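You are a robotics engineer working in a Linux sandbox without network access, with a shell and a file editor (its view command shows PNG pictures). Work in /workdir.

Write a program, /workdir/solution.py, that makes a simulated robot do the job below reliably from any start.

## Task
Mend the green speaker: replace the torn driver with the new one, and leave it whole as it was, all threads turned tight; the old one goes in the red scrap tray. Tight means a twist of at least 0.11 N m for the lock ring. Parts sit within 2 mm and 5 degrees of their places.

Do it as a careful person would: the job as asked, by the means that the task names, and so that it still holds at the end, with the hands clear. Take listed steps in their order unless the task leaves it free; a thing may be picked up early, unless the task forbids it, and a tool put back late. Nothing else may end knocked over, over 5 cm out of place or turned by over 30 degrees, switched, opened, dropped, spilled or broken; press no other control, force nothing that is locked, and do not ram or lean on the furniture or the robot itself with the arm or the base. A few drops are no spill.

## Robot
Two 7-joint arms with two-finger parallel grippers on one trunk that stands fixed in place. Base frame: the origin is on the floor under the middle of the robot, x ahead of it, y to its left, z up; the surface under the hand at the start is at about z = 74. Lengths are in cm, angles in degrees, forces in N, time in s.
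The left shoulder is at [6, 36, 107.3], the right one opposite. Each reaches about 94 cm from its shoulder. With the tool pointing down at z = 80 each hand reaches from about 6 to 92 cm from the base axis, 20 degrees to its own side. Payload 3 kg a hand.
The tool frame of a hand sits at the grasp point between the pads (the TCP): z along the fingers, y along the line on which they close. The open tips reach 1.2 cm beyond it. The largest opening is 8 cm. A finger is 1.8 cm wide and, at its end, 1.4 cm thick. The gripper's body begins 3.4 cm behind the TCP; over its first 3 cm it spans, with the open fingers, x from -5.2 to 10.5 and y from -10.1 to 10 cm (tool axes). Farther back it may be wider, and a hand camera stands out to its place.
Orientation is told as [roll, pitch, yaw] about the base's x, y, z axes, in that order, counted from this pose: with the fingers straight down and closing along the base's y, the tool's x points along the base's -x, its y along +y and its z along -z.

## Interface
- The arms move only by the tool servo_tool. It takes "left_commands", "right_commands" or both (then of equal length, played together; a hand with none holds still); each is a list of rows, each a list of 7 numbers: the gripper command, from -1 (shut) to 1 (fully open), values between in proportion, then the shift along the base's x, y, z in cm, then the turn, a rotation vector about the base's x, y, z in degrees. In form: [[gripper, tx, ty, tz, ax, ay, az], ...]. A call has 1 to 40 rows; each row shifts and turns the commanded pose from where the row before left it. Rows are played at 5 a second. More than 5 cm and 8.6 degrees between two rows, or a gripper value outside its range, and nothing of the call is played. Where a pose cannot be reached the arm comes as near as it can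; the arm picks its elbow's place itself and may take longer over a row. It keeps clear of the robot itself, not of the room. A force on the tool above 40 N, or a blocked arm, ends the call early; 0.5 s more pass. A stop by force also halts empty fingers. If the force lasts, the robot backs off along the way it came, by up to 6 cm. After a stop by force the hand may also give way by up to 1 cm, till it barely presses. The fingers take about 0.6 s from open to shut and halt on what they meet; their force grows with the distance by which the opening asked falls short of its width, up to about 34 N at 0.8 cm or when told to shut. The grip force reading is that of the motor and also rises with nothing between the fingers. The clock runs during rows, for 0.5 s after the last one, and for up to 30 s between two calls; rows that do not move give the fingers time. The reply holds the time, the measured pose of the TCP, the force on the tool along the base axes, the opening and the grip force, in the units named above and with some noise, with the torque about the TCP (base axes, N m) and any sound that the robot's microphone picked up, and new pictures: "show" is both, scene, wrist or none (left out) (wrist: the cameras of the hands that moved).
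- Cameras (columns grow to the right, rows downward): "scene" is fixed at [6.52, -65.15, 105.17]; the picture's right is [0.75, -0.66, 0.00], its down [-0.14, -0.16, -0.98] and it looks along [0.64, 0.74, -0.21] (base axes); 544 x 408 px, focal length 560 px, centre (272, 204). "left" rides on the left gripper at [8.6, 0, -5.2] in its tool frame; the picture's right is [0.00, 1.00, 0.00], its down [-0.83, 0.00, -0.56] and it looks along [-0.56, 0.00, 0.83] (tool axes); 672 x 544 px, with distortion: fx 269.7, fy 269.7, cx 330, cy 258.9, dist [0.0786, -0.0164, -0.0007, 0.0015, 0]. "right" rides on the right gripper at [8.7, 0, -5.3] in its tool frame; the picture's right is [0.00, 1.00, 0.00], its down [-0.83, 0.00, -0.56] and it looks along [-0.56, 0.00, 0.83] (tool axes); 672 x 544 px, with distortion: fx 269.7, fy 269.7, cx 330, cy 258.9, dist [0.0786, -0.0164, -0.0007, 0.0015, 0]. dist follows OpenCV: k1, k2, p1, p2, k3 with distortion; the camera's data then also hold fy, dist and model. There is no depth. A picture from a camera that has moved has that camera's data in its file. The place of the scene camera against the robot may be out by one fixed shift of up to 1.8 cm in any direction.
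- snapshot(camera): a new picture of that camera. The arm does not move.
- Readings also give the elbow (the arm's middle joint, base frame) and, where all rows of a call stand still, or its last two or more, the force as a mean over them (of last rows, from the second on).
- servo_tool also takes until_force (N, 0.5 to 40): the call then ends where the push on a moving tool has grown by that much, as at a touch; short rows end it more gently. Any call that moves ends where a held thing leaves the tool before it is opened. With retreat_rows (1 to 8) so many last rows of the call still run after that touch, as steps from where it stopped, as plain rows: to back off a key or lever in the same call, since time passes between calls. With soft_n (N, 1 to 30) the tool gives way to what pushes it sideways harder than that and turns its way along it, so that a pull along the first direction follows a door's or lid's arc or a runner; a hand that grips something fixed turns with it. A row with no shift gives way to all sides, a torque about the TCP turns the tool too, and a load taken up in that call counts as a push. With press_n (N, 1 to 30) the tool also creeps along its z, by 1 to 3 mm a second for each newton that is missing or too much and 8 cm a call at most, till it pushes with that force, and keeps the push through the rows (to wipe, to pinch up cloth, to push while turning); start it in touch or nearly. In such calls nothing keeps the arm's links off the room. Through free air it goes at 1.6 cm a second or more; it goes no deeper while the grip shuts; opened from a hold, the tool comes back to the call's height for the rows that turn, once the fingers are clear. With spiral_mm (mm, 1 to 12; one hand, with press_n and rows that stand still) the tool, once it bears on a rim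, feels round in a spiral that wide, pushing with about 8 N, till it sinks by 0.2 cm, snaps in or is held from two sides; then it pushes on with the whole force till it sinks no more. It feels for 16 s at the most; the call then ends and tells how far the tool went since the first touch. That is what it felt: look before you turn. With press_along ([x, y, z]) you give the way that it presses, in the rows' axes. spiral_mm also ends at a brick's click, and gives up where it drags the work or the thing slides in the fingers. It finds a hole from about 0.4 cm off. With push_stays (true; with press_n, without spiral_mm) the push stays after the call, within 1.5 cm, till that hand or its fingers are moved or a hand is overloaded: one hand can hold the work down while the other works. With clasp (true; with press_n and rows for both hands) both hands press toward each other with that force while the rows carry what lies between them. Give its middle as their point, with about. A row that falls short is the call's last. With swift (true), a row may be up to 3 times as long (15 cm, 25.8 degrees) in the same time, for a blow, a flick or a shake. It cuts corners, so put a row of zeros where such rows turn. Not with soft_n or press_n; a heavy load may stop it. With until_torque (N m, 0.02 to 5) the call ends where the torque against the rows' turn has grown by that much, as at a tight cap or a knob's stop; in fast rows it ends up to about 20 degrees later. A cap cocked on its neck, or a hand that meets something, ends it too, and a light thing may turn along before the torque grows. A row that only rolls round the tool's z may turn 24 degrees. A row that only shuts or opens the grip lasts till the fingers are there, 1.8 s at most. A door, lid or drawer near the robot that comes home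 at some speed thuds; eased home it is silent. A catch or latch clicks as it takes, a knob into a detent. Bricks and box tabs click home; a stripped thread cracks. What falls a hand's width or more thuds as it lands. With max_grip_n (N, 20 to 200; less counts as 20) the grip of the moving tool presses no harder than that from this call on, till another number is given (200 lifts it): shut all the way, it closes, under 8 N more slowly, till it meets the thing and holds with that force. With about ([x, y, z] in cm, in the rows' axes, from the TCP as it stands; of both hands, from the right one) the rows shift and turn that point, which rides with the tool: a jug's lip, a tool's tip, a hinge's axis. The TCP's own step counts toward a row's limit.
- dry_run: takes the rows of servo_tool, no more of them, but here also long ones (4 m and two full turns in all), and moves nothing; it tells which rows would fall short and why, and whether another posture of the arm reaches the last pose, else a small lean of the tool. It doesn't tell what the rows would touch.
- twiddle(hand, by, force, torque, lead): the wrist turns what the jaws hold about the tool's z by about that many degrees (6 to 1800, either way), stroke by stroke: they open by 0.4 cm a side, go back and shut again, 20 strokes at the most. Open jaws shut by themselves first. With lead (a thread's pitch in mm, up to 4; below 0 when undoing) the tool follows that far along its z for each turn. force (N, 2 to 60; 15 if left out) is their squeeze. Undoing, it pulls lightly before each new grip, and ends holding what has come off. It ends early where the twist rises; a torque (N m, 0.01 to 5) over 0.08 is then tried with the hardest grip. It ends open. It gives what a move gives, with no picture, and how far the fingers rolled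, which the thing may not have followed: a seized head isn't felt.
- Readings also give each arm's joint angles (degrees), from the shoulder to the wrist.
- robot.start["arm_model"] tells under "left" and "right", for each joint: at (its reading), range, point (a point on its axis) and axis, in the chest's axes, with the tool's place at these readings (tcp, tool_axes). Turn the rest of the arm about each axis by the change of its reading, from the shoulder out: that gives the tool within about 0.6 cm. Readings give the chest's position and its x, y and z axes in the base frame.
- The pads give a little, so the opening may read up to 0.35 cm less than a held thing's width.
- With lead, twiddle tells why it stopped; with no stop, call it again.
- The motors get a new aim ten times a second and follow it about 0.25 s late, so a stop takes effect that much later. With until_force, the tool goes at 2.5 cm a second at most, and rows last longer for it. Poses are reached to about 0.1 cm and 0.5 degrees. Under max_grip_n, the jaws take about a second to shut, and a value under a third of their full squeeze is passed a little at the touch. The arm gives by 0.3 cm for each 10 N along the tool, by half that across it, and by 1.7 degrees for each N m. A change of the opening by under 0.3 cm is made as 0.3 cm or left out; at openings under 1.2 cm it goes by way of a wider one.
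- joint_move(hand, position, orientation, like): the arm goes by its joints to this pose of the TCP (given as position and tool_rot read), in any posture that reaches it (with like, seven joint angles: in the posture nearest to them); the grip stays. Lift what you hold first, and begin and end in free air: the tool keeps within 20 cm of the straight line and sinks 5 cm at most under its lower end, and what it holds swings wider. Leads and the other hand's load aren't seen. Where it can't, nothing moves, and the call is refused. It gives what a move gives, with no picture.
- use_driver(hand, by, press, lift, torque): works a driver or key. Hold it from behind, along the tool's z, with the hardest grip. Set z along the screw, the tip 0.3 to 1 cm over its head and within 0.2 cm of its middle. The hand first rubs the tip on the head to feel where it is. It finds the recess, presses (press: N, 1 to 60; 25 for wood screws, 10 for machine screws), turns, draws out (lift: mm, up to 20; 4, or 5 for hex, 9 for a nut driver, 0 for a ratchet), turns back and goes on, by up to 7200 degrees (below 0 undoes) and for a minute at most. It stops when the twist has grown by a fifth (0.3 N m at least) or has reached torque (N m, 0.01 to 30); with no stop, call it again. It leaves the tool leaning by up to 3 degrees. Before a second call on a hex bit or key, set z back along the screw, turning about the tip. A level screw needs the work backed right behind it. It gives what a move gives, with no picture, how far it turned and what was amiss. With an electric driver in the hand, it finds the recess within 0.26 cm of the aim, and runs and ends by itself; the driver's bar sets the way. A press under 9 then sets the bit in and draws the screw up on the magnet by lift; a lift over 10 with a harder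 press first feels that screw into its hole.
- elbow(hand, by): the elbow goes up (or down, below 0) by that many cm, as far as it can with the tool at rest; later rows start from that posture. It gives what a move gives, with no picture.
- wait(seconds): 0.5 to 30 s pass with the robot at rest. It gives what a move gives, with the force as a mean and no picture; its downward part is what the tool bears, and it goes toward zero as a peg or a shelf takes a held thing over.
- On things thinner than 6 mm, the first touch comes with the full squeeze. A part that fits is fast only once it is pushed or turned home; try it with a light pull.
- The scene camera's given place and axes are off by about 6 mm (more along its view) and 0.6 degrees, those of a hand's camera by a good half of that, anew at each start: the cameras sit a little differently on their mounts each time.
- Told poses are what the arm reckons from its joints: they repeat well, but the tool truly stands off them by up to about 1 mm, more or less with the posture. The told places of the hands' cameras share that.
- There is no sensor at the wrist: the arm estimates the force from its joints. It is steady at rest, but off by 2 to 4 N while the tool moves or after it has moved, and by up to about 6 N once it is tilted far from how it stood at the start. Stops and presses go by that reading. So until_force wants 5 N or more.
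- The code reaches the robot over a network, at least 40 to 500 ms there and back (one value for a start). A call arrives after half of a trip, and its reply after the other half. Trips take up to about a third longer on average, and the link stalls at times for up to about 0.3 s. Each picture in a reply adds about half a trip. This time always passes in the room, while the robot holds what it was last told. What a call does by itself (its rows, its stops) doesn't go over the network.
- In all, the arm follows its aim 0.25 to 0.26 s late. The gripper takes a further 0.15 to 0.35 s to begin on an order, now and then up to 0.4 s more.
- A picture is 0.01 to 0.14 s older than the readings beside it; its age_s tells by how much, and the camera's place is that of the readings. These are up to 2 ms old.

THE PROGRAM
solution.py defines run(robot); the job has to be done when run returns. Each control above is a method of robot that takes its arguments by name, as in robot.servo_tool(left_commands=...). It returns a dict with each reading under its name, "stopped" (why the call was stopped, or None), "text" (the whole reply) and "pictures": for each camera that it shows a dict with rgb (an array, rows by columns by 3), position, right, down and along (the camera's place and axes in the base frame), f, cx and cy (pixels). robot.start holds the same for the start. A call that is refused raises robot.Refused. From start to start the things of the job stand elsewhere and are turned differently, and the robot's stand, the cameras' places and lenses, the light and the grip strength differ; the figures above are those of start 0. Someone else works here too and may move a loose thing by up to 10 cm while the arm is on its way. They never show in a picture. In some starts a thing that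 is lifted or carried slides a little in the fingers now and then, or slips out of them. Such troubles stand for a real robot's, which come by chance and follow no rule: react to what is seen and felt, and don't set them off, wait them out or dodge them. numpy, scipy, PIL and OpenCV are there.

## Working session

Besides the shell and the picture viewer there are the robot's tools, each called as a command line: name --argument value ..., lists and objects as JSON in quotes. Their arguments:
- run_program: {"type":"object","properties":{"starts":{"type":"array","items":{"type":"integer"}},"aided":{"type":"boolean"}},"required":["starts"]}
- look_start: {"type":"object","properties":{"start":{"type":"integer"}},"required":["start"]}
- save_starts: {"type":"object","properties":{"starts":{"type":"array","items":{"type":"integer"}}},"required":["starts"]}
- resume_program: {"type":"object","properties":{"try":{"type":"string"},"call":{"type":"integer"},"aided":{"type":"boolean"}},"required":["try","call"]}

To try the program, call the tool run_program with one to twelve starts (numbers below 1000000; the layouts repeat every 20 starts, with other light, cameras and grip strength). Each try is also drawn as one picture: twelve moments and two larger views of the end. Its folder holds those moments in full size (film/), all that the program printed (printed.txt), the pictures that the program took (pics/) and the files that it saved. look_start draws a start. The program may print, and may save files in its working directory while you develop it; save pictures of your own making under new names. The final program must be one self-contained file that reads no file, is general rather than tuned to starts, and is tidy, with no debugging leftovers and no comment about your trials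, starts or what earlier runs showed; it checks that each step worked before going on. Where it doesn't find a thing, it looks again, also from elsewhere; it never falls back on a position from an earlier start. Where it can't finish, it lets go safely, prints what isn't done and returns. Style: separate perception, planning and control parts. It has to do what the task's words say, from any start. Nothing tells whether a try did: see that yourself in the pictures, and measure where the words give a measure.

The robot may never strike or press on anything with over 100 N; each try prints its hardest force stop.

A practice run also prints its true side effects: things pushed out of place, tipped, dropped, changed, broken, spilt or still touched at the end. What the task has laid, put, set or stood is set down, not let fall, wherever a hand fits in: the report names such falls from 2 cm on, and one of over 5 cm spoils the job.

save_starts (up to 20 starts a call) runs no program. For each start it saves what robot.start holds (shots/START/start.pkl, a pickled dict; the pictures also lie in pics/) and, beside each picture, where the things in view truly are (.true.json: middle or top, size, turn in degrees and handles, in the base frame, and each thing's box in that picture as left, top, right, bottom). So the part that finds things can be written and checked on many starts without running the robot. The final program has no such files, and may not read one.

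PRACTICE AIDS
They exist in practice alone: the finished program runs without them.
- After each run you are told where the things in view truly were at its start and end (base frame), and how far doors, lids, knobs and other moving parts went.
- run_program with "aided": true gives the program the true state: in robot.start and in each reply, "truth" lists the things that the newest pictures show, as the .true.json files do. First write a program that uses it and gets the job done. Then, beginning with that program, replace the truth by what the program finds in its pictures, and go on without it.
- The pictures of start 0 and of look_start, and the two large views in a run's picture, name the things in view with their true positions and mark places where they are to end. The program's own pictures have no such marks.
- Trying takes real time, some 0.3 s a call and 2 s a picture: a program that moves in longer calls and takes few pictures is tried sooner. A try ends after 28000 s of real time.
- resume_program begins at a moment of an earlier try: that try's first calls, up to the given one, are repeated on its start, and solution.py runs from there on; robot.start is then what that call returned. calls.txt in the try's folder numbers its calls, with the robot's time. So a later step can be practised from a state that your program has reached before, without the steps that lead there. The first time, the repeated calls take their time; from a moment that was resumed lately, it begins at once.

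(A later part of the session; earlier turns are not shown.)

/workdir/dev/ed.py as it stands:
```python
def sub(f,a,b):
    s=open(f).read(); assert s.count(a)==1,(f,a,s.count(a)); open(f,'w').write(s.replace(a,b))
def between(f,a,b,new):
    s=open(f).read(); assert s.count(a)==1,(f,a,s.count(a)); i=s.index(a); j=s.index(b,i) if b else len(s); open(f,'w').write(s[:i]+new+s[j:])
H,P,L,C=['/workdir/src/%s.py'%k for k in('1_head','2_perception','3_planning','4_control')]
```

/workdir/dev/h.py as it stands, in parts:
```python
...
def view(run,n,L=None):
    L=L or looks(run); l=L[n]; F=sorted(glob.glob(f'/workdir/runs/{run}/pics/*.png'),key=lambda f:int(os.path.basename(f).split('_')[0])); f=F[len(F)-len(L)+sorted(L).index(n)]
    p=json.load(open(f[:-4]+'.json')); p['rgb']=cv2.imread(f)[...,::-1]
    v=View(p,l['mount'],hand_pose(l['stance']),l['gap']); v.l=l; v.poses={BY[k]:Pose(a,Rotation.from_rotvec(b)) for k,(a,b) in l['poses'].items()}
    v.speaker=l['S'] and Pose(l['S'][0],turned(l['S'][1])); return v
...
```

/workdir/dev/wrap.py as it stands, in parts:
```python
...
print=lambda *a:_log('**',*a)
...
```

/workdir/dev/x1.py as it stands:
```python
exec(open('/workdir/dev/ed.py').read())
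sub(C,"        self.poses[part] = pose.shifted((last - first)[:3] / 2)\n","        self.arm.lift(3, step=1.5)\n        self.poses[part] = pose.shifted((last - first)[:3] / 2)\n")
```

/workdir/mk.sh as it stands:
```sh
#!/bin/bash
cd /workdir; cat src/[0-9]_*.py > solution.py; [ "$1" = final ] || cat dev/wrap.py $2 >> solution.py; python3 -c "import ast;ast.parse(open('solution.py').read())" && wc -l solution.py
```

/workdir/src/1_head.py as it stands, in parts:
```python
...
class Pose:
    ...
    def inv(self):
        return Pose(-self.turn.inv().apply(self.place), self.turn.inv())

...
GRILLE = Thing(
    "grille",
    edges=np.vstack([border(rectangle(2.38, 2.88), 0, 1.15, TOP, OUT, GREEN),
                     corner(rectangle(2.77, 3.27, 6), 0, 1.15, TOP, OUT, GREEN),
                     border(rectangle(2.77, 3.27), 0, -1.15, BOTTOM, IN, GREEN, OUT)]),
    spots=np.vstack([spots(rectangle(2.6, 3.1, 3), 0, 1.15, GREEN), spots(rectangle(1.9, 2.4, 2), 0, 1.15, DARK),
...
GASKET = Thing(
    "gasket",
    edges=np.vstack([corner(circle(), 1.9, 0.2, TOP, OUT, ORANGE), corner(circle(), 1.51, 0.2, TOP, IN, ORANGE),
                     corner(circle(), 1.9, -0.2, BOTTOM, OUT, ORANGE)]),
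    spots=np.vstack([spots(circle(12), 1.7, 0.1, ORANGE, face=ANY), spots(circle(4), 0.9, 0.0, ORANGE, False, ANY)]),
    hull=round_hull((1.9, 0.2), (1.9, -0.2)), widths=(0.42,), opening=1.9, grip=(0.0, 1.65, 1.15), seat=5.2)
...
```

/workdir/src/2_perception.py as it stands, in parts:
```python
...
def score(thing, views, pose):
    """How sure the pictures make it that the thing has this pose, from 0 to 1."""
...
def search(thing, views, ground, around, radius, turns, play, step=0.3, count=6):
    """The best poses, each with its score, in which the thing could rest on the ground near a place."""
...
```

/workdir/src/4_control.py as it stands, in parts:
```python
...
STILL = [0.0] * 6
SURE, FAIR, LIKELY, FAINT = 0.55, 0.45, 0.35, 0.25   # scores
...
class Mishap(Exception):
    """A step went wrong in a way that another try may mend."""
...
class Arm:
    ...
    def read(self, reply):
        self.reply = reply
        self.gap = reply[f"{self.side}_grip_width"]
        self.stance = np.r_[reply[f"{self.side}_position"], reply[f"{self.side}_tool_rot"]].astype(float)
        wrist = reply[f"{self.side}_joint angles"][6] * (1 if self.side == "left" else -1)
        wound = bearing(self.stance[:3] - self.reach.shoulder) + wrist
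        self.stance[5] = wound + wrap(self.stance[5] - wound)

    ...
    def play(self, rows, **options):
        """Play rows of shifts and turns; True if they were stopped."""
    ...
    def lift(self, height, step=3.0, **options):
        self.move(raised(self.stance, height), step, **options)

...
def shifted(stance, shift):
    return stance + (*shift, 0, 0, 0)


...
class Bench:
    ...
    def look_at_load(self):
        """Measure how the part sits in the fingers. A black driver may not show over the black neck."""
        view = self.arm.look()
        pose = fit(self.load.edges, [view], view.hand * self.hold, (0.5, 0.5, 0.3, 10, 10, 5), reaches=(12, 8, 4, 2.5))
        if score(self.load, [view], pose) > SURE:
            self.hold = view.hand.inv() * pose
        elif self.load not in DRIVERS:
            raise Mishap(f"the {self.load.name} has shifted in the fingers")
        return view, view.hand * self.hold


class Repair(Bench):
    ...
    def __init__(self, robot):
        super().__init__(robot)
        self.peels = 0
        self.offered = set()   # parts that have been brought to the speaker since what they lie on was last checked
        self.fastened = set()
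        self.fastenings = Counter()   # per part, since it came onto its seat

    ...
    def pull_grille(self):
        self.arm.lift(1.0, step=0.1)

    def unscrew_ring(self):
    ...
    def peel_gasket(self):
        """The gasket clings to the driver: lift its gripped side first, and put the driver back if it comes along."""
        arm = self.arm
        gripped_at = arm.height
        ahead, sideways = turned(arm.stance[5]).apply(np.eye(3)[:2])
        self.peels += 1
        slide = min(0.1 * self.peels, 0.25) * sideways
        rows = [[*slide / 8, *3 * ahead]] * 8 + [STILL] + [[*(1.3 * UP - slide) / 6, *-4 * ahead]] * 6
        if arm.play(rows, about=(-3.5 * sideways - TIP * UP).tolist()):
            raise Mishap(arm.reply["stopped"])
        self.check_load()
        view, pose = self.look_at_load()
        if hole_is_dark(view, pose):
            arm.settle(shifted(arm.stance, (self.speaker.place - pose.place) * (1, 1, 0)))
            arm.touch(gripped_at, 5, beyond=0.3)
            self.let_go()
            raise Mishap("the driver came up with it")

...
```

```bash
cd /workdir && cat > /tmp/e.py <<'EOF'
exec(open('/workdir/dev/ed.py').read())
sub(C,'''        self.arm.lift(1.0, step=0.1)
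''','''        """The arm gives as it pulls, so it aims well above where the catches let go; more briskly if they held."""
        self.pulls[GRILLE] += 1
        count = max(16 // self.pulls[GRILLE], 5)
        if self.arm.play([[0, 0, 1.6 / count, 0, 0, 0]] * count + [STILL]):
            raise Mishap(self.arm.reply["stopped"])
''')
sub(C,"        self.peels = 0\n","        self.pulls = Counter()   # per part, to get it off the speaker\n")
sub(C,"        self.peels += 1\n        slide = min(0.1 * self.peels, 0.25)","        self.pulls[GASKET] += 1\n        slide = min(0.1 * self.pulls[GASKET], 0.25)")
EOF
python3 /tmp/e.py; grep -n "peels" src/*.py dev/wrap.py; awk 'length>120{print FILENAME": "FNR}' src/*.py; ./mk.sh dev; cp -r src src_056
```

```text
1535 solution.py
```

run_program --starts '[224,225,226,227,228,229,230,231,232,233,234,235]'

```text
start 224: the program ran to its end; ended at 492 s after 235 calls; force stops 0; side effects: none; picture: runs/056_start224/film.png
truly, at the start (base frame, cm): new driver middle [56.0, -30.1, 75.3], turned 36.0 degrees; green grille middle [54.5, -13.0, 79.0], turned -90.0 degrees; scrap top [62.5, 4.0, 74.4], turned -90.0 degrees; red plug middle [45.0, 10.2, 74.5], turned -180.0 degrees; red plug middle [49.0, 11.0, 74.5], turned -180.0 degrees; red plug middle [53.0, 10.6, 74.5], turned -180.0 degrees; red scrap tray middle [62.5, 4.0, 75.5], turned -90.0 degrees; red audio lead middle [45.0, 25.6, 74.2]; red audio lead middle [49.0, 26.4, 74.2]; red audio lead middle [53.0, 26.0, 74.2]
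truly, at the end (base frame, cm): new driver middle [54.5, -13.0, 77.9], turned 35.0 degrees; green grille middle [54.5, -13.0, 79.0], turned -90.0 degrees; torn driver middle [62.6, 4.2, 75.7], turned -87.0 degrees; scrap top [62.5, 4.0, 74.4], turned -90.0 degrees; slim white plug middle [43.0, 47.0, 74.4], turned -180.0 degrees; slim white plug middle [47.0, 46.4, 74.4], turned -180.0 degrees; red plug middle [45.0, 41.0, 74.5], turned 0.0 degrees; red plug middle [49.0, 41.8, 74.5], turned 0.0 degrees; slim white plug middle [51.0, 46.8, 74.4], turned -180.0 degrees; red plug middle [53.0, 41.4, 74.5], turned 0.0 degrees; red audio lead middle [45.0, 25.6, 74.2]; red audio lead middle [49.0, 26.4, 74.2]; red audio lead middle [53.0, 26.0, 74.2]

start 225: the program ran to its end; ended at 949 s after 471 calls; force stops 0; side effects: none; picture: runs/056_start225/film.png
truly, at the start (base frame, cm): new driver middle [61.1, -24.0, 75.3], turned 161.0 degrees; green grille middle [59.5, -8.0, 79.0], turned -90.0 degrees; scrap top [67.5, 9.0, 74.4], turned -90.0 degrees; red plug middle [58.0, 15.6, 74.5], turned -180.0 degrees; red audio lead middle [58.0, 31.0, 74.2]; red plug middle [54.0, 16.0, 74.5], turned -180.0 degrees; red scrap tray middle [67.5, 9.0, 75.5], turned -90.0 degrees; red audio lead middle [54.0, 31.4, 74.2]; red plug middle [50.0, 15.2, 74.5], turned -180.0 degrees; red audio lead middle [50.0, 30.6, 74.2]; red plug middle [58.0, 46.4, 74.5], turned 0.0 degrees; red plug middle [54.0, 46.8, 74.5], turned 0.0 degrees; red plug middle [50.0, 46.0, 74.5], turned 0.0 degrees
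truly, at the end (base frame, cm): green grille middle [59.5, -8.0, 79.0], turned -90.0 degrees; torn driver middle [67.8, 9.1, 75.7], turned -89.0 degrees; scrap top [67.7, 9.0, 74.4], turned -90.0 degrees; slim white plug middle [48.0, 52.0, 74.4], turned -180.0 degrees; red plug middle [50.0, 46.0, 74.5], turned 0.0 degrees; slim white plug middle [52.0, 51.4, 74.4], turned -180.0 degrees; red plug middle [54.0, 46.8, 74.5], turned 0.0 degrees; slim white plug middle [56.0, 51.8, 74.4], turned -180.0 degrees; red plug middle [58.0, 46.4, 74.5], turned 0.0 degrees; red audio lead middle [50.0, 30.6, 74.2]; red audio lead middle [54.0, 31.4, 74.2]; red audio lead middle [58.0, 31.0, 74.2]

start 226: the program ran to its end; ended at 796 s after 392 calls; force stops 0; side effects: none; picture: runs/056_start226/film.png
truly, at the start (base frame, cm): new driver middle [63.4, -9.2, 75.3], turned 41.0 degrees; green grille middle [59.5, 7.0, 79.0], turned -90.0 degrees; scrap top [67.5, 24.0, 74.4], turned -90.0 degrees; red plug middle [50.0, 30.2, 74.5], turned -180.0 degrees; red plug middle [54.0, 31.0, 74.5], turned -180.0 degrees; red plug middle [58.0, 30.6, 74.5], turned -180.0 degrees; red scrap tray middle [67.5, 24.0, 75.5], turned -90.0 degrees; red audio lead middle [50.0, 45.6, 74.2]; red audio lead middle [54.0, 46.4, 74.2]; red audio lead middle [58.0, 46.0, 74.2]
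truly, at the end (base frame, cm): orange gasket middle [59.5, 7.0, 79.2], turned -100.0 degrees; green grille middle [59.5, 7.0, 79.0], turned -90.0 degrees; torn driver middle [67.6, 24.4, 75.7], turned -95.0 degrees; scrap top [67.5, 24.0, 74.4], turned -90.0 degrees; red audio lead middle [50.0, 45.6, 74.2]; red audio lead middle [54.0, 46.4, 74.2]; red audio lead middle [58.0, 46.0, 74.2]; red plug middle [50.0, 30.2, 74.5], turned -180.0 degrees; slim white plug middle [48.0, 67.0, 74.4], turned -180.0 degrees; slim white plug middle [52.0, 66.4, 74.4], turned -180.0 degrees; red plug middle [54.0, 31.0, 74.5], turned -180.0 degrees; red plug middle [58.0, 61.4, 74.5], turned 0.0 degrees; slim white plug middle [56.0, 66.8, 74.4], turned -180.0 degrees; small red speaker middle [66.0, -58.5, 77.3], turned -94.0 degrees; red plug middle [58.0, 30.6, 74.5], turned -180.0 degrees

start 227: the program ran to its end; ended at 590 s after 253 calls; force stops 0; side effects: none; picture: runs/056_start227/film.png
truly, at the start (base frame, cm): new driver middle [75.8, -0.1, 75.3], turned -116.0 degrees; green grille middle [64.5, -3.0, 79.0], turned -90.0 degrees; scrap top [72.5, 14.0, 74.4], turned -90.0 degrees; red audio lead middle [63.0, 36.0, 74.2]; red audio lead middle [59.0, 36.4, 74.2]; red audio lead middle [55.0, 35.6, 74.2]; red plug middle [59.0, 21.0, 74.5], turned -180.0 degrees; red plug middle [63.0, 20.6, 74.5], turned -180.0 degrees; red plug middle [55.0, 20.2, 74.5], turned -180.0 degrees; red plug middle [63.0, 51.4, 74.5], turned 0.0 degrees; red plug middle [59.0, 51.8, 74.5], turned 0.0 degrees; red plug middle [55.0, 51.0, 74.5], turned 0.0 degrees; red scrap tray middle [72.5, 14.0, 75.5], turned -90.0 degrees; slim white plug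 middle [57.0, 56.4, 74.4], turned -180.0 degrees; slim white plug middle [61.0, 56.8, 74.4], turned -180.0 degrees; slim white plug middle [53.0, 57.0, 74.4], turned -180.0 degrees
truly, at the end (base frame, cm): new driver middle [64.5, -3.0, 77.9], turned 108.0 degrees; green grille middle [64.5, -3.0, 79.0], turned -90.0 degrees; torn driver middle [72.7, 14.3, 75.7], turned -91.0 degrees; scrap top [72.5, 14.0, 74.4], turned -90.0 degrees; red audio lead middle [55.0, 35.6, 74.2]; red audio lead middle [59.0, 36.4, 74.2]; red audio lead middle [63.0, 36.0, 74.2]

start 228: the program ran to its end; ended at 528 s after 253 calls; force stops 0; side effects: none; picture: runs/056_start228/film.png
truly, at the start (base frame, cm): new driver middle [78.7, -11.8, 75.3], turned -67.0 degrees; green grille middle [69.5, -3.0, 79.0], turned -90.0 degrees; scrap top [77.5, 14.0, 74.4], turned -90.0 degrees; red plug middle [60.0, 20.2, 74.5], turned -180.0 degrees; red plug middle [64.0, 21.0, 74.5], turned -180.0 degrees; red audio lead middle [60.0, 35.6, 74.2]; red plug middle [68.0, 20.6, 74.5], turned -180.0 degrees; red audio lead middle [64.0, 36.4, 74.2]; red audio lead middle [68.0, 36.0, 74.2]; red plug middle [60.0, 51.0, 74.5], turned 0.0 degrees; red scrap tray middle [77.5, 14.0, 75.5], turned -90.0 degrees
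truly, at the end (base frame, cm): green grille middle [69.5, -3.0, 79.0], turned -90.0 degrees; torn driver middle [77.6, 14.3, 75.7], turned -89.0 degrees; scrap top [77.5, 14.0, 74.4], turned -90.0 degrees; slim white plug middle [58.0, 57.0, 74.4], turned -180.0 degrees; red plug middle [60.0, 51.0, 74.5], turned 0.0 degrees; slim white plug middle [62.0, 56.4, 74.4], turned -180.0 degrees; red audio lead middle [60.0, 35.6, 74.2]; red audio lead middle [64.0, 36.4, 74.2]; slim white plug middle [66.0, 56.8, 74.4], turned -180.0 degrees

start 229: the program ran to its end; ended at 745 s after 350 calls; force stops 0; side effects: none; picture: runs/056_start229/film.png
truly, at the start (base frame, cm): new driver middle [61.1, -18.8, 75.3], turned 45.0 degrees; green grille middle [64.5, -8.0, 79.0], turned -90.0 degrees; scrap top [72.5, 9.0, 74.4], turned -90.0 degrees; red plug middle [55.0, 15.2, 74.5], turned 180.0 degrees; red plug middle [59.0, 16.0, 74.5], turned 180.0 degrees; red plug middle [63.0, 15.6, 74.5], turned 180.0 degrees; red audio lead middle [55.0, 30.6, 74.2]; red scrap tray middle [72.5, 9.0, 75.5], turned -90.0 degrees; red audio lead middle [59.0, 31.4, 74.2]; red audio lead middle [63.0, 31.0, 74.2]
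truly, at the end (base frame, cm): new driver middle [64.5, -8.0, 77.9], turned 42.0 degrees; green grille middle [64.5, -8.0, 79.0], turned -90.0 degrees; torn driver middle [71.2, 7.2, 75.7], turned -122.0 degrees; scrap top [72.5, 9.0, 74.4], turned -90.0 degrees; slim white plug middle [53.0, 52.0, 74.4], turned 180.0 degrees; red plug middle [55.0, 46.0, 74.5], turned 0.0 degrees; slim white plug middle [57.0, 51.4, 74.4], turned 180.0 degrees; red plug middle [59.0, 46.8, 74.5], turned 0.0 degrees; slim white plug middle [61.0, 51.8, 74.4], turned 180.0 degrees; red plug middle [63.0, 46.4, 74.5], turned 0.0 degrees; red audio lead middle [55.0, 30.6, 74.2]; red audio lead middle [59.0, 31.4, 74.2]; red audio lead middle [63.0, 31.0, 74.2]

start 230: the program ran to its end; ended at 548 s after 253 calls; force stops 0; side effects: none; picture: runs/056_start230/film.png
truly, at the start (base frame, cm): new driver middle [55.8, -16.4, 75.3], turned 63.0 degrees; green grille middle [64.5, -3.0, 79.0], turned -90.0 degrees; scrap top [72.5, 14.0, 74.4], turned -90.0 degrees; red plug middle [59.0, 21.0, 74.5], turned 180.0 degrees; red plug middle [63.0, 20.6, 74.5], turned 180.0 degrees; red plug middle [55.0, 20.2, 74.5], turned 180.0 degrees; red scrap tray middle [72.5, 14.0, 75.5], turned -90.0 degrees; red audio lead middle [55.0, 35.6, 74.2]; red audio lead middle [63.0, 36.0, 74.2]; red audio lead middle [59.0, 36.4, 74.2]; red plug middle [55.0, 51.0, 74.5], turned 0.0 degrees; red plug middle [63.0, 51.4, 74.5], turned 0.0 degrees; red plug middle [59.0, 51.8, 74.5], turned 0.0 degrees; leaflet middle [93.9, 1.6, 87.3], turned -100.0 degrees; slim white plug middle [57.0, 56.4, 74.4], turned 180.0 degrees; slim white plug middle [61.0, 56.8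, 74.4], turned 180.0 degrees
truly, at the end (base frame, cm): orange gasket middle [64.5, -3.0, 79.2], turned -84.0 degrees; green grille middle [64.5, -3.0, 79.0], turned -90.0 degrees; torn driver middle [72.6, 14.2, 75.7], turned -93.0 degrees; scrap top [72.5, 14.0, 74.4], turned -90.0 degrees; red audio lead middle [55.0, 35.6, 74.2]; red audio lead middle [59.0, 36.4, 74.2]; slim white plug middle [61.0, 56.8, 74.4], turned 180.0 degrees; red plug middle [63.0, 51.4, 74.5], turned 0.0 degrees; red audio lead middle [63.0, 36.0, 74.2]

start 231: the program ran to its end; ended at 535 s after 241 calls; force stops 0; side effects: none; picture: runs/056_start231/film.png
truly, at the start (base frame, cm): new driver middle [63.7, -24.8, 75.3], turned 80.0 degrees; green grille middle [64.5, -13.0, 79.0], turned -90.0 degrees; scrap top [72.5, 4.0, 74.4], turned -90.0 degrees; red plug middle [63.0, 10.6, 74.5], turned -180.0 degrees; red plug middle [59.0, 11.0, 74.5], turned -180.0 degrees; red plug middle [55.0, 10.2, 74.5], turned -180.0 degrees; red scrap tray middle [72.5, 4.0, 75.5], turned -90.0 degrees; red audio lead middle [63.0, 26.0, 74.2]; red audio lead middle [59.0, 26.4, 74.2]; red audio lead middle [55.0, 25.6, 74.2]; red plug middle [63.0, 41.4, 74.5], turned 0.0 degrees; red plug middle [59.0, 41.8, 74.5], turned 0.0 degrees; red plug middle [55.0, 41.0, 74.5], turned 0.0 degrees
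truly, at the end (base frame, cm): new driver middle [64.5, -12.9, 77.9], turned 153.0 degrees; green grille middle [64.5, -13.0, 79.0], turned -90.0 degrees; torn driver middle [72.7, 4.3, 75.7], turned -92.0 degrees; scrap top [72.5, 4.0, 74.4], turned -90.0 degrees; slim white plug middle [53.0, 47.0, 74.4], turned -180.0 degrees; red plug middle [55.0, 41.0, 74.5], turned 0.0 degrees; slim white plug middle [57.0, 46.4, 74.4], turned -180.0 degrees; red plug middle [59.0, 41.8, 74.5], turned 0.0 degrees; slim white plug middle [61.0, 46.8, 74.4], turned -180.0 degrees; red plug middle [63.0, 41.4, 74.5], turned 0.0 degrees; red audio lead middle [55.0, 25.6, 74.2]; red audio lead middle [59.0, 26.4, 74.2]

start 232: the program ran to its end; ended at 527 s after 261 calls; force stops 0; side effects: none; picture: runs/056_start232/film.png
truly, at the start (base frame, cm): new driver middle [82.4, -11.8, 75.3], turned 5.0 degrees; green grille middle [74.5, -13.0, 79.0], turned -90.0 degrees; scrap top [82.5, 4.0, 74.4], turned -90.0 degrees; red audio lead middle [65.0, 25.6, 74.2]; red plug middle [65.0, 10.2, 74.5], turned 180.0 degrees; red audio lead middle [69.0, 26.4, 74.2]; red plug middle [69.0, 11.0, 74.5], turned 180.0 degrees; red audio lead middle [73.0, 26.0, 74.2]; red plug middle [73.0, 10.6, 74.5], turned 180.0 degrees; red plug middle [65.0, 41.0, 74.5], turned 0.0 degrees; red plug middle [69.0, 41.8, 74.5], turned 0.0 degrees; red plug middle [73.0, 41.4, 74.5], turned 0.0 degrees; slim white plug middle [63.0, 47.0, 74.4], turned 180.0 degrees; slim white plug middle [67.0, 46.4, 74.4], turned 180.0 degrees; red scrap tray middle [82.5, 4.0, 75.5], turned -90.0 degrees; slim white plug middle [71.0, 46.8, 74.4], turned 180.0 degrees
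truly, at the end (base frame, cm): new driver middle [74.5, -13.0, 77.9], turned 177.0 degrees; green grille middle [74.5, -13.0, 79.0], turned -90.0 degrees; torn driver middle [82.4, 3.4, 75.7], turned -57.0 degrees; scrap top [82.5, 4.0, 74.4], turned -90.0 degrees; slim white plug middle [63.0, 47.0, 74.4], turned 180.0 degrees; red plug middle [65.0, 41.0, 74.5], turned 0.0 degrees; slim white plug middle [67.0, 46.4, 74.4], turned 180.0 degrees; red plug middle [69.0, 41.8, 74.5], turned 0.0 degrees

start 233: the program ran to its end; ended at 565 s after 305 calls; force stops 0; side effects: none; picture: runs/056_start233/film.png
truly, at the start (base frame, cm): new driver middle [77.1, -20.4, 75.3], turned 180.0 degrees; green grille middle [64.5, -8.0, 79.0], turned -90.0 degrees; scrap top [72.5, 9.0, 74.4], turned -90.0 degrees; red plug middle [63.0, 15.6, 74.5], turned -180.0 degrees; red plug middle [59.0, 16.0, 74.5], turned -180.0 degrees; red audio lead middle [63.0, 31.0, 74.2]; red plug middle [55.0, 15.2, 74.5], turned -180.0 degrees; red scrap tray middle [72.5, 9.0, 75.5], turned -90.0 degrees; red audio lead middle [59.0, 31.4, 74.2]; red audio lead middle [55.0, 30.6, 74.2]; red plug middle [63.0, 46.4, 74.5], turned 0.0 degrees; red plug middle [59.0, 46.8, 74.5], turned 0.0 degrees; red plug middle [55.0, 46.0, 74.5], turned 0.0 degrees; leaflet middle [97.5, 2.4, 87.3], turned -103.0 degrees; slim white plug middle [61.0, 51.8, 74.4], turned -180.0 degrees; slim white plug middle [57.0, 51.4, 74.4], turned -180.0 degrees
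truly, at the end (base frame, cm): new driver middle [64.5, -7.9, 77.9], turned 180.0 degrees; green grille middle [64.5, -8.0, 79.0], turned -90.0 degrees; torn driver middle [71.1, 7.2, 75.7], turned -94.0 degrees; scrap top [72.5, 9.0, 74.4], turned -90.0 degrees; slim white plug middle [53.0, 52.0, 74.4], turned -180.0 degrees; red plug middle [55.0, 46.0, 74.5], turned 0.0 degrees; slim white plug middle [57.0, 51.4, 74.4], turned -180.0 degrees; red plug middle [59.0, 46.8, 74.5], turned 0.0 degrees; slim white plug middle [61.0, 51.8, 74.4], turned -180.0 degrees; red plug middle [63.0, 46.4, 74.5], turned 0.0 degrees; red audio lead middle [55.0, 30.6, 74.2]; red audio lead middle [59.0, 31.4, 74.2]; red audio lead middle [63.0, 31.0, 74.2]

start 234: the program ran to its end; ended at 650 s after 281 calls; force stops 0; side effects: none; picture: runs/056_start234/film.png
truly, at the start (base frame, cm): new driver middle [84.8, -3.0, 75.3], turned -139.0 degrees; green grille middle [74.5, -3.0, 79.0], turned -90.0 degrees; scrap top [82.5, 14.0, 74.4], turned -90.0 degrees; red plug middle [65.0, 20.2, 74.5], turned -180.0 degrees; red plug middle [69.0, 21.0, 74.5], turned -180.0 degrees; red audio lead middle [65.0, 35.6, 74.2]; red plug middle [73.0, 20.6, 74.5], turned -180.0 degrees; red audio lead middle [69.0, 36.4, 74.2]; red audio lead middle [73.0, 36.0, 74.2]
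truly, at the end (base frame, cm): new driver middle [74.5, -3.0, 77.9], turned -19.0 degrees; green grille middle [74.5, -3.0, 79.0], turned -90.0 degrees; torn driver middle [81.3, 16.5, 75.7], turned 45.0 degrees; scrap top [82.5, 14.2, 74.4], turned -90.0 degrees; slim white plug middle [63.0, 57.0, 74.4], turned -180.0 degrees; red plug middle [65.0, 51.0, 74.5], turned 0.0 degrees; red audio lead middle [65.0, 35.6, 74.2]; slim white plug middle [67.0, 56.4, 74.4], turned -180.0 degrees; red plug middle [69.0, 51.8, 74.5], turned 0.0 degrees

start 235: the program ran to its end; ended at 534 s after 257 calls; force stops 0; side effects: none; picture: runs/056_start235/film.png
truly, at the start (base frame, cm): new driver middle [51.4, -12.7, 75.3], turned -67.0 degrees; green grille middle [54.5, 2.0, 79.0], turned -90.0 degrees; scrap top [62.5, 19.0, 74.4], turned -90.0 degrees; red scrap tray middle [62.5, 19.0, 75.5], turned -90.0 degrees; red plug middle [53.0, 25.6, 74.5], turned 180.0 degrees; red plug middle [49.0, 26.0, 74.5], turned 180.0 degrees; red plug middle [45.0, 25.2, 74.5], turned 180.0 degrees; red audio lead middle [53.0, 41.0, 74.2]; leaflet middle [87.8, 10.5, 87.3], turned -100.0 degrees; red audio lead middle [49.0, 41.4, 74.2]; red audio lead middle [45.0, 40.6, 74.2]; red plug middle [53.0, 56.4, 74.5], turned 0.0 degrees
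truly, at the end (base frame, cm): green grille middle [54.5, 2.0, 79.0], turned -90.0 degrees; torn driver middle [62.8, 17.2, 75.7], turned -46.0 degrees; scrap top [62.5, 19.0, 74.4], turned -90.0 degrees; red audio lead middle [45.0, 40.6, 74.2]; red audio lead middle [49.0, 41.4, 74.2]; red audio lead middle [53.0, 41.0, 74.2]; red plug middle [53.0, 56.4, 74.5], turned 0.0 degrees; red plug middle [45.0, 25.2, 74.5], turned 180.0 degrees; small red speaker middle [61.0, -63.5, 77.3], turned -94.0 degrees; red plug middle [49.0, 26.0, 74.5], turned 180.0 degrees; red plug middle [53.0, 25.6, 74.5], turned 180.0 degrees
```

```bash
cd /workdir; python3 dev/sm.py 056 | sed 's/ | true [^;]*//g' | cut -c1-1100; cat dev/sm.py
```

```text
056_start224 DONE 492s tw 833 snap  
056_start225 DONE 949s tw 890,2 snap  #54 lock ring: SLIP; #65 lock ring (0.01,-0.37,5.49) t24 y0 s0.03; #80 lock ring: SLIP; #93 lock ring (-10.87,8.85,0.81) t178 y-180 s0.69; #130 lock ring (-8.96,-13.53,2.20) t87 y27 s0.93; #163 lock ring (-8.83,10.15,0.79) t178 y25 s0.81; #200 lock ring (-9.18,-13.52,2.20) t90 y30 s0.61; #326 gasket: SLIP; #399 lock ring: SLIP
056_start226 DONE 796s tw 880 snap L #224 lock ring: SLIP; #237 lock ring (-7.06,-17.39,0.76) t179 y-180 s0.76; #273 lock ring (-0.51,-13.77,2.28) t90 y-105 s0.88; #286 lock ring: the fingers missed the lock ring; #302 lock ring (2.10,-12.75,2.25) t90 y13 s0.87
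056_start227 DONE 590s tw 849 snap L 
056_start228 DONE 528s tw 942 snap L 
056_start229 DONE 745s tw 831 snap  #182 gasket (0.15,-0.32,5.37) t6 y20 s0.96; #201 gasket (0.11,-0.32,5.38) t6 y-5 s1.00; #218 gasket (0.13,-0.29,5.35) t6 y-1 s1.00; #273 gasket (0.30,-0.09,5.38) t5 y-7 s1.00
056_start230 DONE 548s tw 831 snap L #222 spiral
056_start231 DONE 535s tw 1000,296 snap  #207 spiral
056_start232 DONE 527s tw 926 snap  
056_start233 DONE 565s tw 771 snap  #112 torn driver: SLIP; #236 lock ring: SLIP
056_start234 DONE 650s tw 838 snap L 
056_start235 DONE 534s tw 821 snap  #78 gasket: SLIP; #88 gasket (-0.04,0.63,5.36) t9 y2 s1.00
import sys,glob,re
for r in sys.argv[1:]:
  for d in sorted(glob.glob(f'/workdir/runs/{int(r):03d}_start*'),key=lambda d:int(d.split('start')[1])):
    L=open(d+'/log.txt').read().split('\n'); out=[]
    for l in L:
        m=l.split(' ',2)
        if len(m)<3: continue
        t=m[2]
        if t.startswith('**') and 'Done' not in t and 'test drop' not in t: out.append(m[1]+' '+re.sub('stopped in row.*held thing.*','SLIP',t[3:110]).replace('; trying again',''))
        elif 'test drop' in t: pass
        elif 'CRASH' in t: out.append('CRASH '+L[-4][:100]+L[-3][:100])
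        elif t.startswith('inspect') and ('None' in t or int(re.search(r'\) t(\d+)',t).group(1))>4): out.append(m[1]+' '+t[8:90])
        elif 'spiral' in t or 'first touch' in t: out.append(m[1]+' spiral')
        elif 'heard' in t and not re.search('heard: (pop|snap)\'',t): out.append(m[1]+' '+t.strip()[:70])
    tw=re.findall(r"rolled: (\d+)",'\n'.join(L))
    print(d.split('/')[-1],'DONE' if any('Done' in l for l in L) else 'FAIL',L[-2].split(' ')[0]+'s','tw',','.join(tw),'snap' if any('snap' in l for l in L) else 'NOSNAP','L' if any('calibrate left' in l for l in L) else '','; '.join(out))
```

```bash
cd /workdir && sed -n '/#16[0-9] /,$p' runs/056_start229/log.txt | cut -c1-200 | head -70; echo; sed -n '/#19[0-9] /,$p' runs/056_start231/log.txt | cut -c1-330 | head -40
```

```text
340 #160   load (-0.15,0.09,6.60) t1 y1 hold (-0.25,-1.54,-0.98) s0.95
349 #166   touch +0.26 F(1,-0,1) 
349 #166   inserted (0.24,1.45,6.54)(0,-0,-0)
352 #168   let go (0.27,1.44,6.50)(0,-0,0)
359 #172   touch +0.27 F(0,-0,1) 
376 #182 inspect gasket (0.15,-0.32,5.37) t6 y20 s0.96
406 #195   touch +0.29 F(-1,0,1) 
414 #201 inspect gasket (0.11,-0.32,5.38) t6 y-5 s1.00
439 #212   touch +0.29 F(1,-0,1) 
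447 #218 inspect gasket (0.13,-0.29,5.35) t6 y-1 s1.00
463 #225   touch -0.01 F(-0,-1,1) 
464 #226   grasp gasket right (0.00,1.62,6.49)(-0,-0,-0) gap 0.44 hold (-0.00,-1.62,-1.15)
468 #228   load (-0.13,-0.07,6.73) t3 y-1 hold (-0.15,-1.60,-1.03) s0.96
481 #234   let go (-8.98,-9.37,1.44)(0,-2,-0)
484 #237 inspect gasket (-8.94,-10.99,0.20) t0 y2 s1.00
492 #242 inspect new driver (-0.02,0.02,4.73) t2 y0 s0.94
497 #245 inspect gasket (-8.95,-11.01,0.20) t0 y2 s1.00
510 #253   touch -0.10 F(-0,0,2) 
513 #255   grasp gasket right (-8.96,-9.39,1.33)(-0,-0,0) gap 0.44 hold (0.01,-1.60,-1.14)
518 #258   load (-0.27,0.14,6.63) t2 y2 hold (-0.24,-1.56,-0.94) s0.92
524 #261   touch +0.35 F(-1,-0,1) 
524 #261   inserted (0.29,1.57,6.55)(-2,-0,-0)
526 #263   let go (0.22,1.54,6.54)(-2,-0,-0)
534 #267   touch +0.29 F(1,0,2) 
542 #273 inspect gasket (0.30,-0.09,5.38) t5 y-7 s1.00
562 #284   touch +0.03 F(-2,-1,10) NONE
572 #291 inspect gasket (-0.00,-0.01,5.22) t1 y-0 s1.00
577 #294 inspect lock ring (-9.02,10.94,0.80) t0 y0 s0.99
589 #301   grasp lock ring right (-9.02,10.95,1.81)(0,-0,0) gap 4.51 hold (-0.01,-0.00,-1.01)
595 #305   load (0.05,-0.06,6.84) t1 y0 hold (-0.02,-0.04,-1.02) s0.98
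605 #311   touch -0.12 F(1,-0,1) 
605 #311   inserted (-0.02,0.05,6.29)(0,-0,0)
677 #312    ~ twiddle ['fingers rolled: 831.0', 'strokes: 8', 'stopped: the twist at the wrist rose to the torque asked for'] (0,-1,-0)
677 #312   twiddle (0.01,0.03,5.78)(-0,0,53) gap 6.92
680 #314   let go (-0.01,-0.00,5.77)(-0,0,53)
688 #319 inspect lock ring (-0.00,-0.01,4.85) t1 y-0 s0.66
693 #322 inspect grille (-10.00,-0.02,1.15) t0 y-0 s1.00
705 #329   grasp grille right (-10.02,0.02,1.60)(0,0,-0) gap 6.59 hold (0.01,-0.00,-0.45)
711 #333   load (-0.04,-0.05,7.73) t0 y-0 hold (-0.02,-0.04,-0.42) s0.99
722 #339   touch +0.09 F(-1,-0,0) 
722 #339   inserted (-0.03,0.05,5.56)(-0,0,1)
726 #340    ~ servo_t ['heard: snap'] (-4,-1,2)
729 #342   let go (0.00,-0.02,5.42)(0,0,0)
736 #347 inspect grille (0.02,0.01,4.94) t0 y0 s1.00
736 #347 ** Done: the speaker is whole with its new driver, and the torn one is in the scrap tray.
745 #350 cpu 20

354 #195   grasp lock ring right (-9.09,-10.92,1.79)(-0,-0,0) gap 4.52 hold (0.00,0.00,-0.99)
360 #199   load (0.09,0.13,6.78) t0 y1 hold (0.02,0.09,-1.00) s0.99
368 #206   touch +0.81 F(-0,2,0) 
375 #207    ~ servo_t ['the right tool went since the first touch: [0.23, -0.19, -0.52]', 'stopped in row 2 (right hand): it sank and bears again, or is held from two sides; the commanded pose is now the measured one'] (0,-0,2)
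375 #207   inserted (0.13,-0.22,6.69)(0,-1,-1)
443 #208    ~ twiddle ['fingers rolled: 1000.0', 'strokes: 7'] (1,1,1)
443 #208   twiddle (0.06,-0.05,6.25)(0,0,-102) gap 6.92
482 #209    ~ twiddle ['fingers rolled: 296.0', 'strokes: 4', 'stopped: the twist at the wrist rose to the torque asked for'] (1,1,2)
482 #209   twiddle (0.08,-0.07,6.07)(-0,-1,8) gap 6.73
485 #211   let go (0.07,-0.04,6.06)(-0,-1,7)
491 #216 inspect lock ring (-0.01,-0.00,4.86) t0 y3 s0.72
495 #219 inspect grille (-9.98,0.11,1.15) t0 y0 s1.00
502 #223   grasp grille right (-10.05,0.04,1.59)(0,-0,0) gap 6.59 hold (0.02,0.00,-0.44)
506 #226   load (0.04,0.10,7.78) t0 y0 hold (0.07,0.07,-0.44) s0.99
516 #231   touch +0.04 F(1,0,2) 
516 #231   inserted (-0.05,-0.07,5.53)(0,-0,-0)
519 #232    ~ servo_t ['heard: snap'] (-2,1,3)
522 #234   let go (-0.06,-0.04,5.35)(0,-0,-0)
528 #239 inspect grille (0.00,-0.00,4.95) t0 y0 s1.00
528 #239 ** Done: the speaker is whole with its new driver, and the torn one is in the scrap tray.
535 #241 cpu 14
```

```bash
cd /workdir && cat > dev/t13.py <<'EOF'
import glob,re,sys
for d in sorted(glob.glob('runs/04[0-6]_start2*')+glob.glob('runs/05[6-9]_start2*')):
    try: L=open(d+'/log.txt').read().split('\n')
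    except: continue
    for i,l in enumerate(L):
        if 'grasp gasket' in l and i+3<len(L):
            blk=L[i:i+14]
            k=[j for j,x in enumerate(blk) if 'inserted' in x]
            if k and not any('grasp' in x for x in blk[1:k[0]]):
                g=re.search(r'hold (\S+)',l).group(1); ld=[x for x in blk if ' load ' in x][0]; ins=blk[k[0]]; nx=[x for x in blk[k[0]:] if 'inspect gasket' in x]
                print(d[5:],g,ld.split(None,2)[2],'|',ins.split('inserted')[1],'|',nx[0].split('inspect gasket')[1] if nx else '')
EOF
python3 dev/t13.py
```

```text
042_start200 (-0.05,-1.61,-0.98) load (0.02,-0.01,6.42) t0 y10 hold (-0.07,-1.59,-0.98) s0.96 |  (0.14,1.58,6.40)(0,0,-0) |  (0.02,-0.01,5.20) t0 y-5 s0.93
043_start201 (-0.01,-1.65,-1.19) load (0.11,-0.06,6.38) t0 y39 hold (0.08,-1.65,-1.22) s0.97 |  (-0.03,1.68,6.53)(0,0,0) |  (0.06,0.05,5.20) t0 y2 s0.93
043_start203 (-0.05,-1.68,-1.17) load (-0.09,0.14,6.45) t0 y-49 hold (-0.16,-1.52,-1.08) s0.94 |  (0.14,1.57,6.48)(-0,-0,0) |  (0.10,-0.02,5.24) t0 y-2 s0.97
043_start204 (-0.02,-1.61,-1.10) load (-0.03,0.08,6.51) t0 y-5 hold (-0.07,-1.54,-0.99) s0.94 |  (0.05,1.61,6.44)(-0,-0,-0) |  (0.09,0.04,5.27) t1 y2 s1.00
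043_start205 (0.01,-1.67,-0.94) load (0.01,0.10,6.36) t0 y7 hold (0.02,-1.61,-0.95) s0.98 |  (0.04,1.47,6.37)(0,0,0) |  (0.03,-0.08,5.26) t2 y4 s0.90
043_start206 (0.04,-1.65,-1.13) load (-0.04,0.09,6.40) t0 y2 hold (0.07,-1.59,-1.07) s1.00 |  (-0.05,1.64,6.48)(0,0,0) |  (0.09,0.09,5.22) t0 y-1 s0.94
043_start207 (-0.02,-1.66,-1.08) load (-0.28,0.12,6.60) t1 y-7 hold (-0.26,-1.58,-0.91) s0.96 |  (0.36,1.64,6.44)(-0,0,-0) |  (0.20,-0.08,5.32) t4 y3 s1.00
043_start207 (0.05,-1.59,-1.08) load (-0.26,0.01,6.51) t1 y51 hold (-0.21,-1.55,-0.96) s0.96 |  (0.19,1.64,6.41)(-0,0,0) |  (0.12,0.04,5.22) t1 y-0 s0.97
043_start208 (-0.02,-1.68,-1.05) load (-0.05,0.10,6.53) t0 y-5 hold (-0.16,-1.57,-0.96) s1.00 |  (0.18,1.61,6.36)(0,0,0) |  (0.04,-0.05,5.22) t0 y0 s0.94
043_start209 (0.00,-1.65,-1.12) load (-0.06,0.10,6.53) t1 y0 hold (-0.07,-1.52,-0.98) s0.98 |  (0.06,1.62,6.45)(0,-0,0) |  (0.05,0.04,5.24) t0 y-1 s0.99
043_start210 (-0.01,-1.65,-1.28) load (-0.07,0.04,6.50) t1 y-2 hold (-0.08,-1.60,-1.16) s0.94 |  (0.06,1.63,6.63)(0,-0,0) |  (0.14,0.03,5.24) t0 y3 s0.96
044_start202 (0.05,-1.72,-1.17) load (-0.23,0.18,6.47) t1 y-4 hold (-0.17,-1.52,-1.10) s1.00 |  (0.25,1.56,6.48)(0,0,-0) |  (0.08,0.04,5.25) t1 y0 s1.00
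046_start211 (-0.11,-1.65,-1.13) load (0.04,0.03,6.55) t0 y-4 hold (-0.01,-1.64,-1.02) s0.87 |  (0.05,1.59,6.44)(-0,0,0) |  (0.05,-0.03,5.24) t1 y-3 s0.96
046_start213 (0.02,-1.71,-1.09) load (0.13,0.03,6.35) t0 y-3 hold (0.14,-1.65,-1.11) s0.91 |  (-0.17,1.59,6.43)(-0,0,1) |  (-0.02,-0.02,5.25) t1 y7 s0.93
046_start214 (-0.04,-1.68,-1.13) load (-0.09,0.11,6.63) t1 y0 hold (-0.14,-1.50,-0.94) s0.91 |  (0.10,1.40,6.49)(0,0,0) |  (0.29,-0.18,5.36) t5 y-6 s0.97
046_start214 (-0.02,-1.68,-1.13) load (-0.15,0.13,6.44) t1 y-3 hold (-0.17,-1.52,-1.04) s0.98 |  (0.09,1.55,6.47)(-0,0,0) |  (0.06,-0.03,5.26) t0 y2 s1.00
046_start215 (-0.06,-1.60,-1.08) load (0.06,0.00,6.43) t1 y4 hold (0.07,-1.60,-1.01) s0.98 |  (-0.10,1.58,6.42)(0,-0,0) |  (0.05,0.05,5.18) t0 y2 s0.99
046_start216 (0.01,-1.60,-1.08) load (-0.02,-0.06,6.49) t0 y-23 hold (-0.02,-1.60,-0.99) s0.95 |  (-0.00,1.65,6.42)(-0,0,0) |  (0.08,0.04,5.22) t0 y1 s1.00
046_start217 (-0.00,-1.63,-1.09) load (-0.03,0.09,6.51) t1 y-3 hold (-0.06,-1.58,-0.98) s0.92 |  (0.05,1.58,6.49)(0,0,0) |  (0.15,-0.09,5.35) t4 y-3 s1.00
046_start217 (-0.00,-1.64,-1.08) load (0.04,-0.05,6.53) t1 y-4 hold (0.03,-1.70,-0.98) s0.89 |  (-0.00,1.74,6.44)(0,-0,0) |  (0.07,0.07,5.27) t1 y-2 s0.97
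046_start218 (-0.01,-1.57,-1.13) load (-0.08,0.10,6.47) t1 y-3 hold (-0.11,-1.54,-1.09) s0.98 |  (0.10,1.54,6.45)(0,-0,-0) |  (0.10,0.01,5.22) t0 y-1 s0.96
046_start219 (0.06,-1.67,-0.94) load (-0.09,0.10,6.42) t0 y3 hold (-0.02,-1.57,-0.95) s1.00 |  (0.01,1.59,6.38)(0,-0,-0) |  (0.03,-0.02,5.19) t0 y-1 s0.86
046_start220 (-0.02,-1.68,-1.15) load (0.09,0.11,6.31) t0 y9 hold (0.01,-1.59,-1.17) s1.00 |  (0.08,1.54,6.50)(0,0,1) |  (0.05,-0.01,5.18) t0 y-1 s0.96
046_start221 (0.03,-1.68,-1.14) load (-0.04,0.07,6.43) t1 y3 hold (-0.06,-1.59,-1.06) s0.98 |  (0.05,1.63,6.56)(-0,0,0) |  (0.09,0.02,5.23) t0 y0 s1.00
046_start222 (-0.04,-1.70,-0.88) load (0.16,0.15,6.48) t1 y7 hold (0.09,-1.57,-0.84) s0.98 |  (-0.08,1.60,6.25)(0,-0,0) |  (-0.01,-0.01,5.22) t0 y5 s0.97
046_start223 (-0.01,-1.68,-1.18) load (-0.04,0.06,6.47) t1 y4 hold (-0.09,-1.60,-1.09) s0.98 |  (0.13,1.51,6.58)(-0,0,0) |  (0.15,-0.11,5.41) t4 y5 s0.99
046_start223 (0.01,-1.68,-1.18) load (-0.12,0.06,6.57) t1 y-2 hold (-0.05,-1.58,-1.07) s0.98 |  (0.10,1.65,6.53)(0,0,-0) |  (0.11,0.05,5.31) t1 y-3 s0.96
056_start224 (-0.03,-1.67,-0.96) load (0.10,0.07,6.41) t1 y-23 hold (0.07,-1.53,-0.96) s0.96 |  (0.03,1.56,6.31)(0,0,0) |  (0.13,0.03,5.19) t0 y1 s0.99
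056_start225 (-0.05,-1.66,-1.10) load (-0.10,0.15,6.55) t1 y-3 hold (-0.16,-1.48,-0.96) s0.92 |  (0.14,1.52,6.52)(-0,-0,-0) |  (0.22,-0.02,5.33) t4 y5 s0.99
056_start226 (0.00,-1.67,-1.15) load (-0.16,0.10,6.44) t0 y4 hold (-0.13,-1.54,-1.10) s0.98 |  (0.17,1.56,6.46)(-0,0,0) |  (0.10,0.09,5.18) t0 y-2 s0.97
056_start227 (-0.05,-1.64,-1.14) load (-0.15,0.07,6.52) t0 y-5 hold (-0.16,-1.54,-1.10) s0.98 |  (0.17,1.57,6.50)(-0,0,-0) |  (0.12,-0.01,5.21) t0 y2 s1.00
056_start228 (-0.03,-1.57,-1.24) load (-0.02,-0.09,6.44) t1 y-29 hold (-0.07,-1.58,-1.17) s0.98 |  (0.15,1.65,6.61)(0,0,-0) |  (0.09,0.08,5.21) t0 y1 s0.97
056_start229 (-0.09,-1.64,-1.14) load (-0.15,0.09,6.60) t1 y1 hold (-0.25,-1.54,-0.98) s0.95 |  (0.24,1.45,6.54)(0,-0,-0) |  (0.15,-0.32,5.37) t6 y20 s0.96
056_start229 (0.01,-1.60,-1.14) load (-0.27,0.14,6.63) t2 y2 hold (-0.24,-1.56,-0.94) s0.92 |  (0.29,1.57,6.55)(-2,-0,-0) |  (0.30,-0.09,5.38) t5 y-7 s1.00
056_start230 (0.03,-1.60,-0.98) load (-0.01,0.02,6.53) t0 y-1 hold (-0.02,-1.58,-0.89) s0.98 |  (0.04,1.62,6.34)(0,0,0) |  (0.09,0.01,5.28) t0 y-3 s0.96
056_start231 (-0.02,-1.57,-1.17) load (-0.22,0.09,6.55) t0 y-3 hold (-0.21,-1.48,-1.07) s0.95 |  (0.24,1.49,6.53)(-0,-0,-0) |  (0.11,-0.04,5.24) t0 y0 s1.00
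056_start232 (0.04,-1.64,-0.98) load (-0.12,0.01,6.38) t0 y4 hold (-0.10,-1.58,-0.96) s0.98 |  (0.15,1.64,6.31)(0,0,0) |  (0.08,0.04,5.23) t1 y-0 s0.94
056_start233 (-0.03,-1.54,-1.25) load (-0.21,0.04,6.48) t1 y-0 hold (-0.22,-1.53,-1.14) s0.94 |  (0.24,1.53,6.68)(-0,-0,0) |  (0.20,-0.07,5.30) t4 y-3 s0.97
056_start234 (0.02,-1.58,-1.07) load (-0.15,0.08,6.57) t1 y-1 hold (-0.17,-1.44,-0.86) s0.96 |  (0.22,1.48,6.42)(-0,0,-0) |  (0.24,-0.09,5.30) t4 y-5 s0.90
056_start235 (-0.02,-1.68,-1.15) load (-0.02,0.22,6.43) t0 y-3 hold (-0.01,-1.48,-1.07) s0.98 |  (-0.02,1.46,6.49)(0,0,-0) |  (0.01,0.01,5.22) t0 y1 s1.00
```

```bash
cd /workdir && cat > /tmp/e.py <<'EOF'
exec(open('/workdir/dev/ed.py').read())
sub(C,'''        if score(self.load, [view], pose) > SURE:
            self.hold = view.hand.inv() * pose
''','''        if score(self.load, [view], pose) > SURE:
            if self.load is GASKET:   # its height is known better from the grasp than from its size in the picture
                ray = pose.place - view.origin
                pose = pose.shifted(ray * ((view.hand * self.hold).place - pose.place)[2] / ray[2])
            self.hold = view.hand.inv() * pose
''')
EOF
python3 /tmp/e.py; awk 'length>120{print FILENAME": "FNR}' src/*.py; ./mk.sh dev; sed -n '/def look_at_load/,/^class Repair/p' src/4_control.py
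```

```text
1538 solution.py
    def look_at_load(self):
        """Measure how the part sits in the fingers. A black driver may not show over the black neck."""
        view = self.arm.look()
        pose = fit(self.load.edges, [view], view.hand * self.hold, (0.5, 0.5, 0.3, 10, 10, 5), reaches=(12, 8, 4, 2.5))
        if score(self.load, [view], pose) > SURE:
            if self.load is GASKET:   # its height is known better from the grasp than from its size in the picture
                ray = pose.place - view.origin
                pose = pose.shifted(ray * ((view.hand * self.hold).place - pose.place)[2] / ray[2])
            self.hold = view.hand.inv() * pose
        elif self.load not in DRIVERS:
            raise Mishap(f"the {self.load.name} has shifted in the fingers")
        return view, view.hand * self.hold


class Repair(Bench):
```

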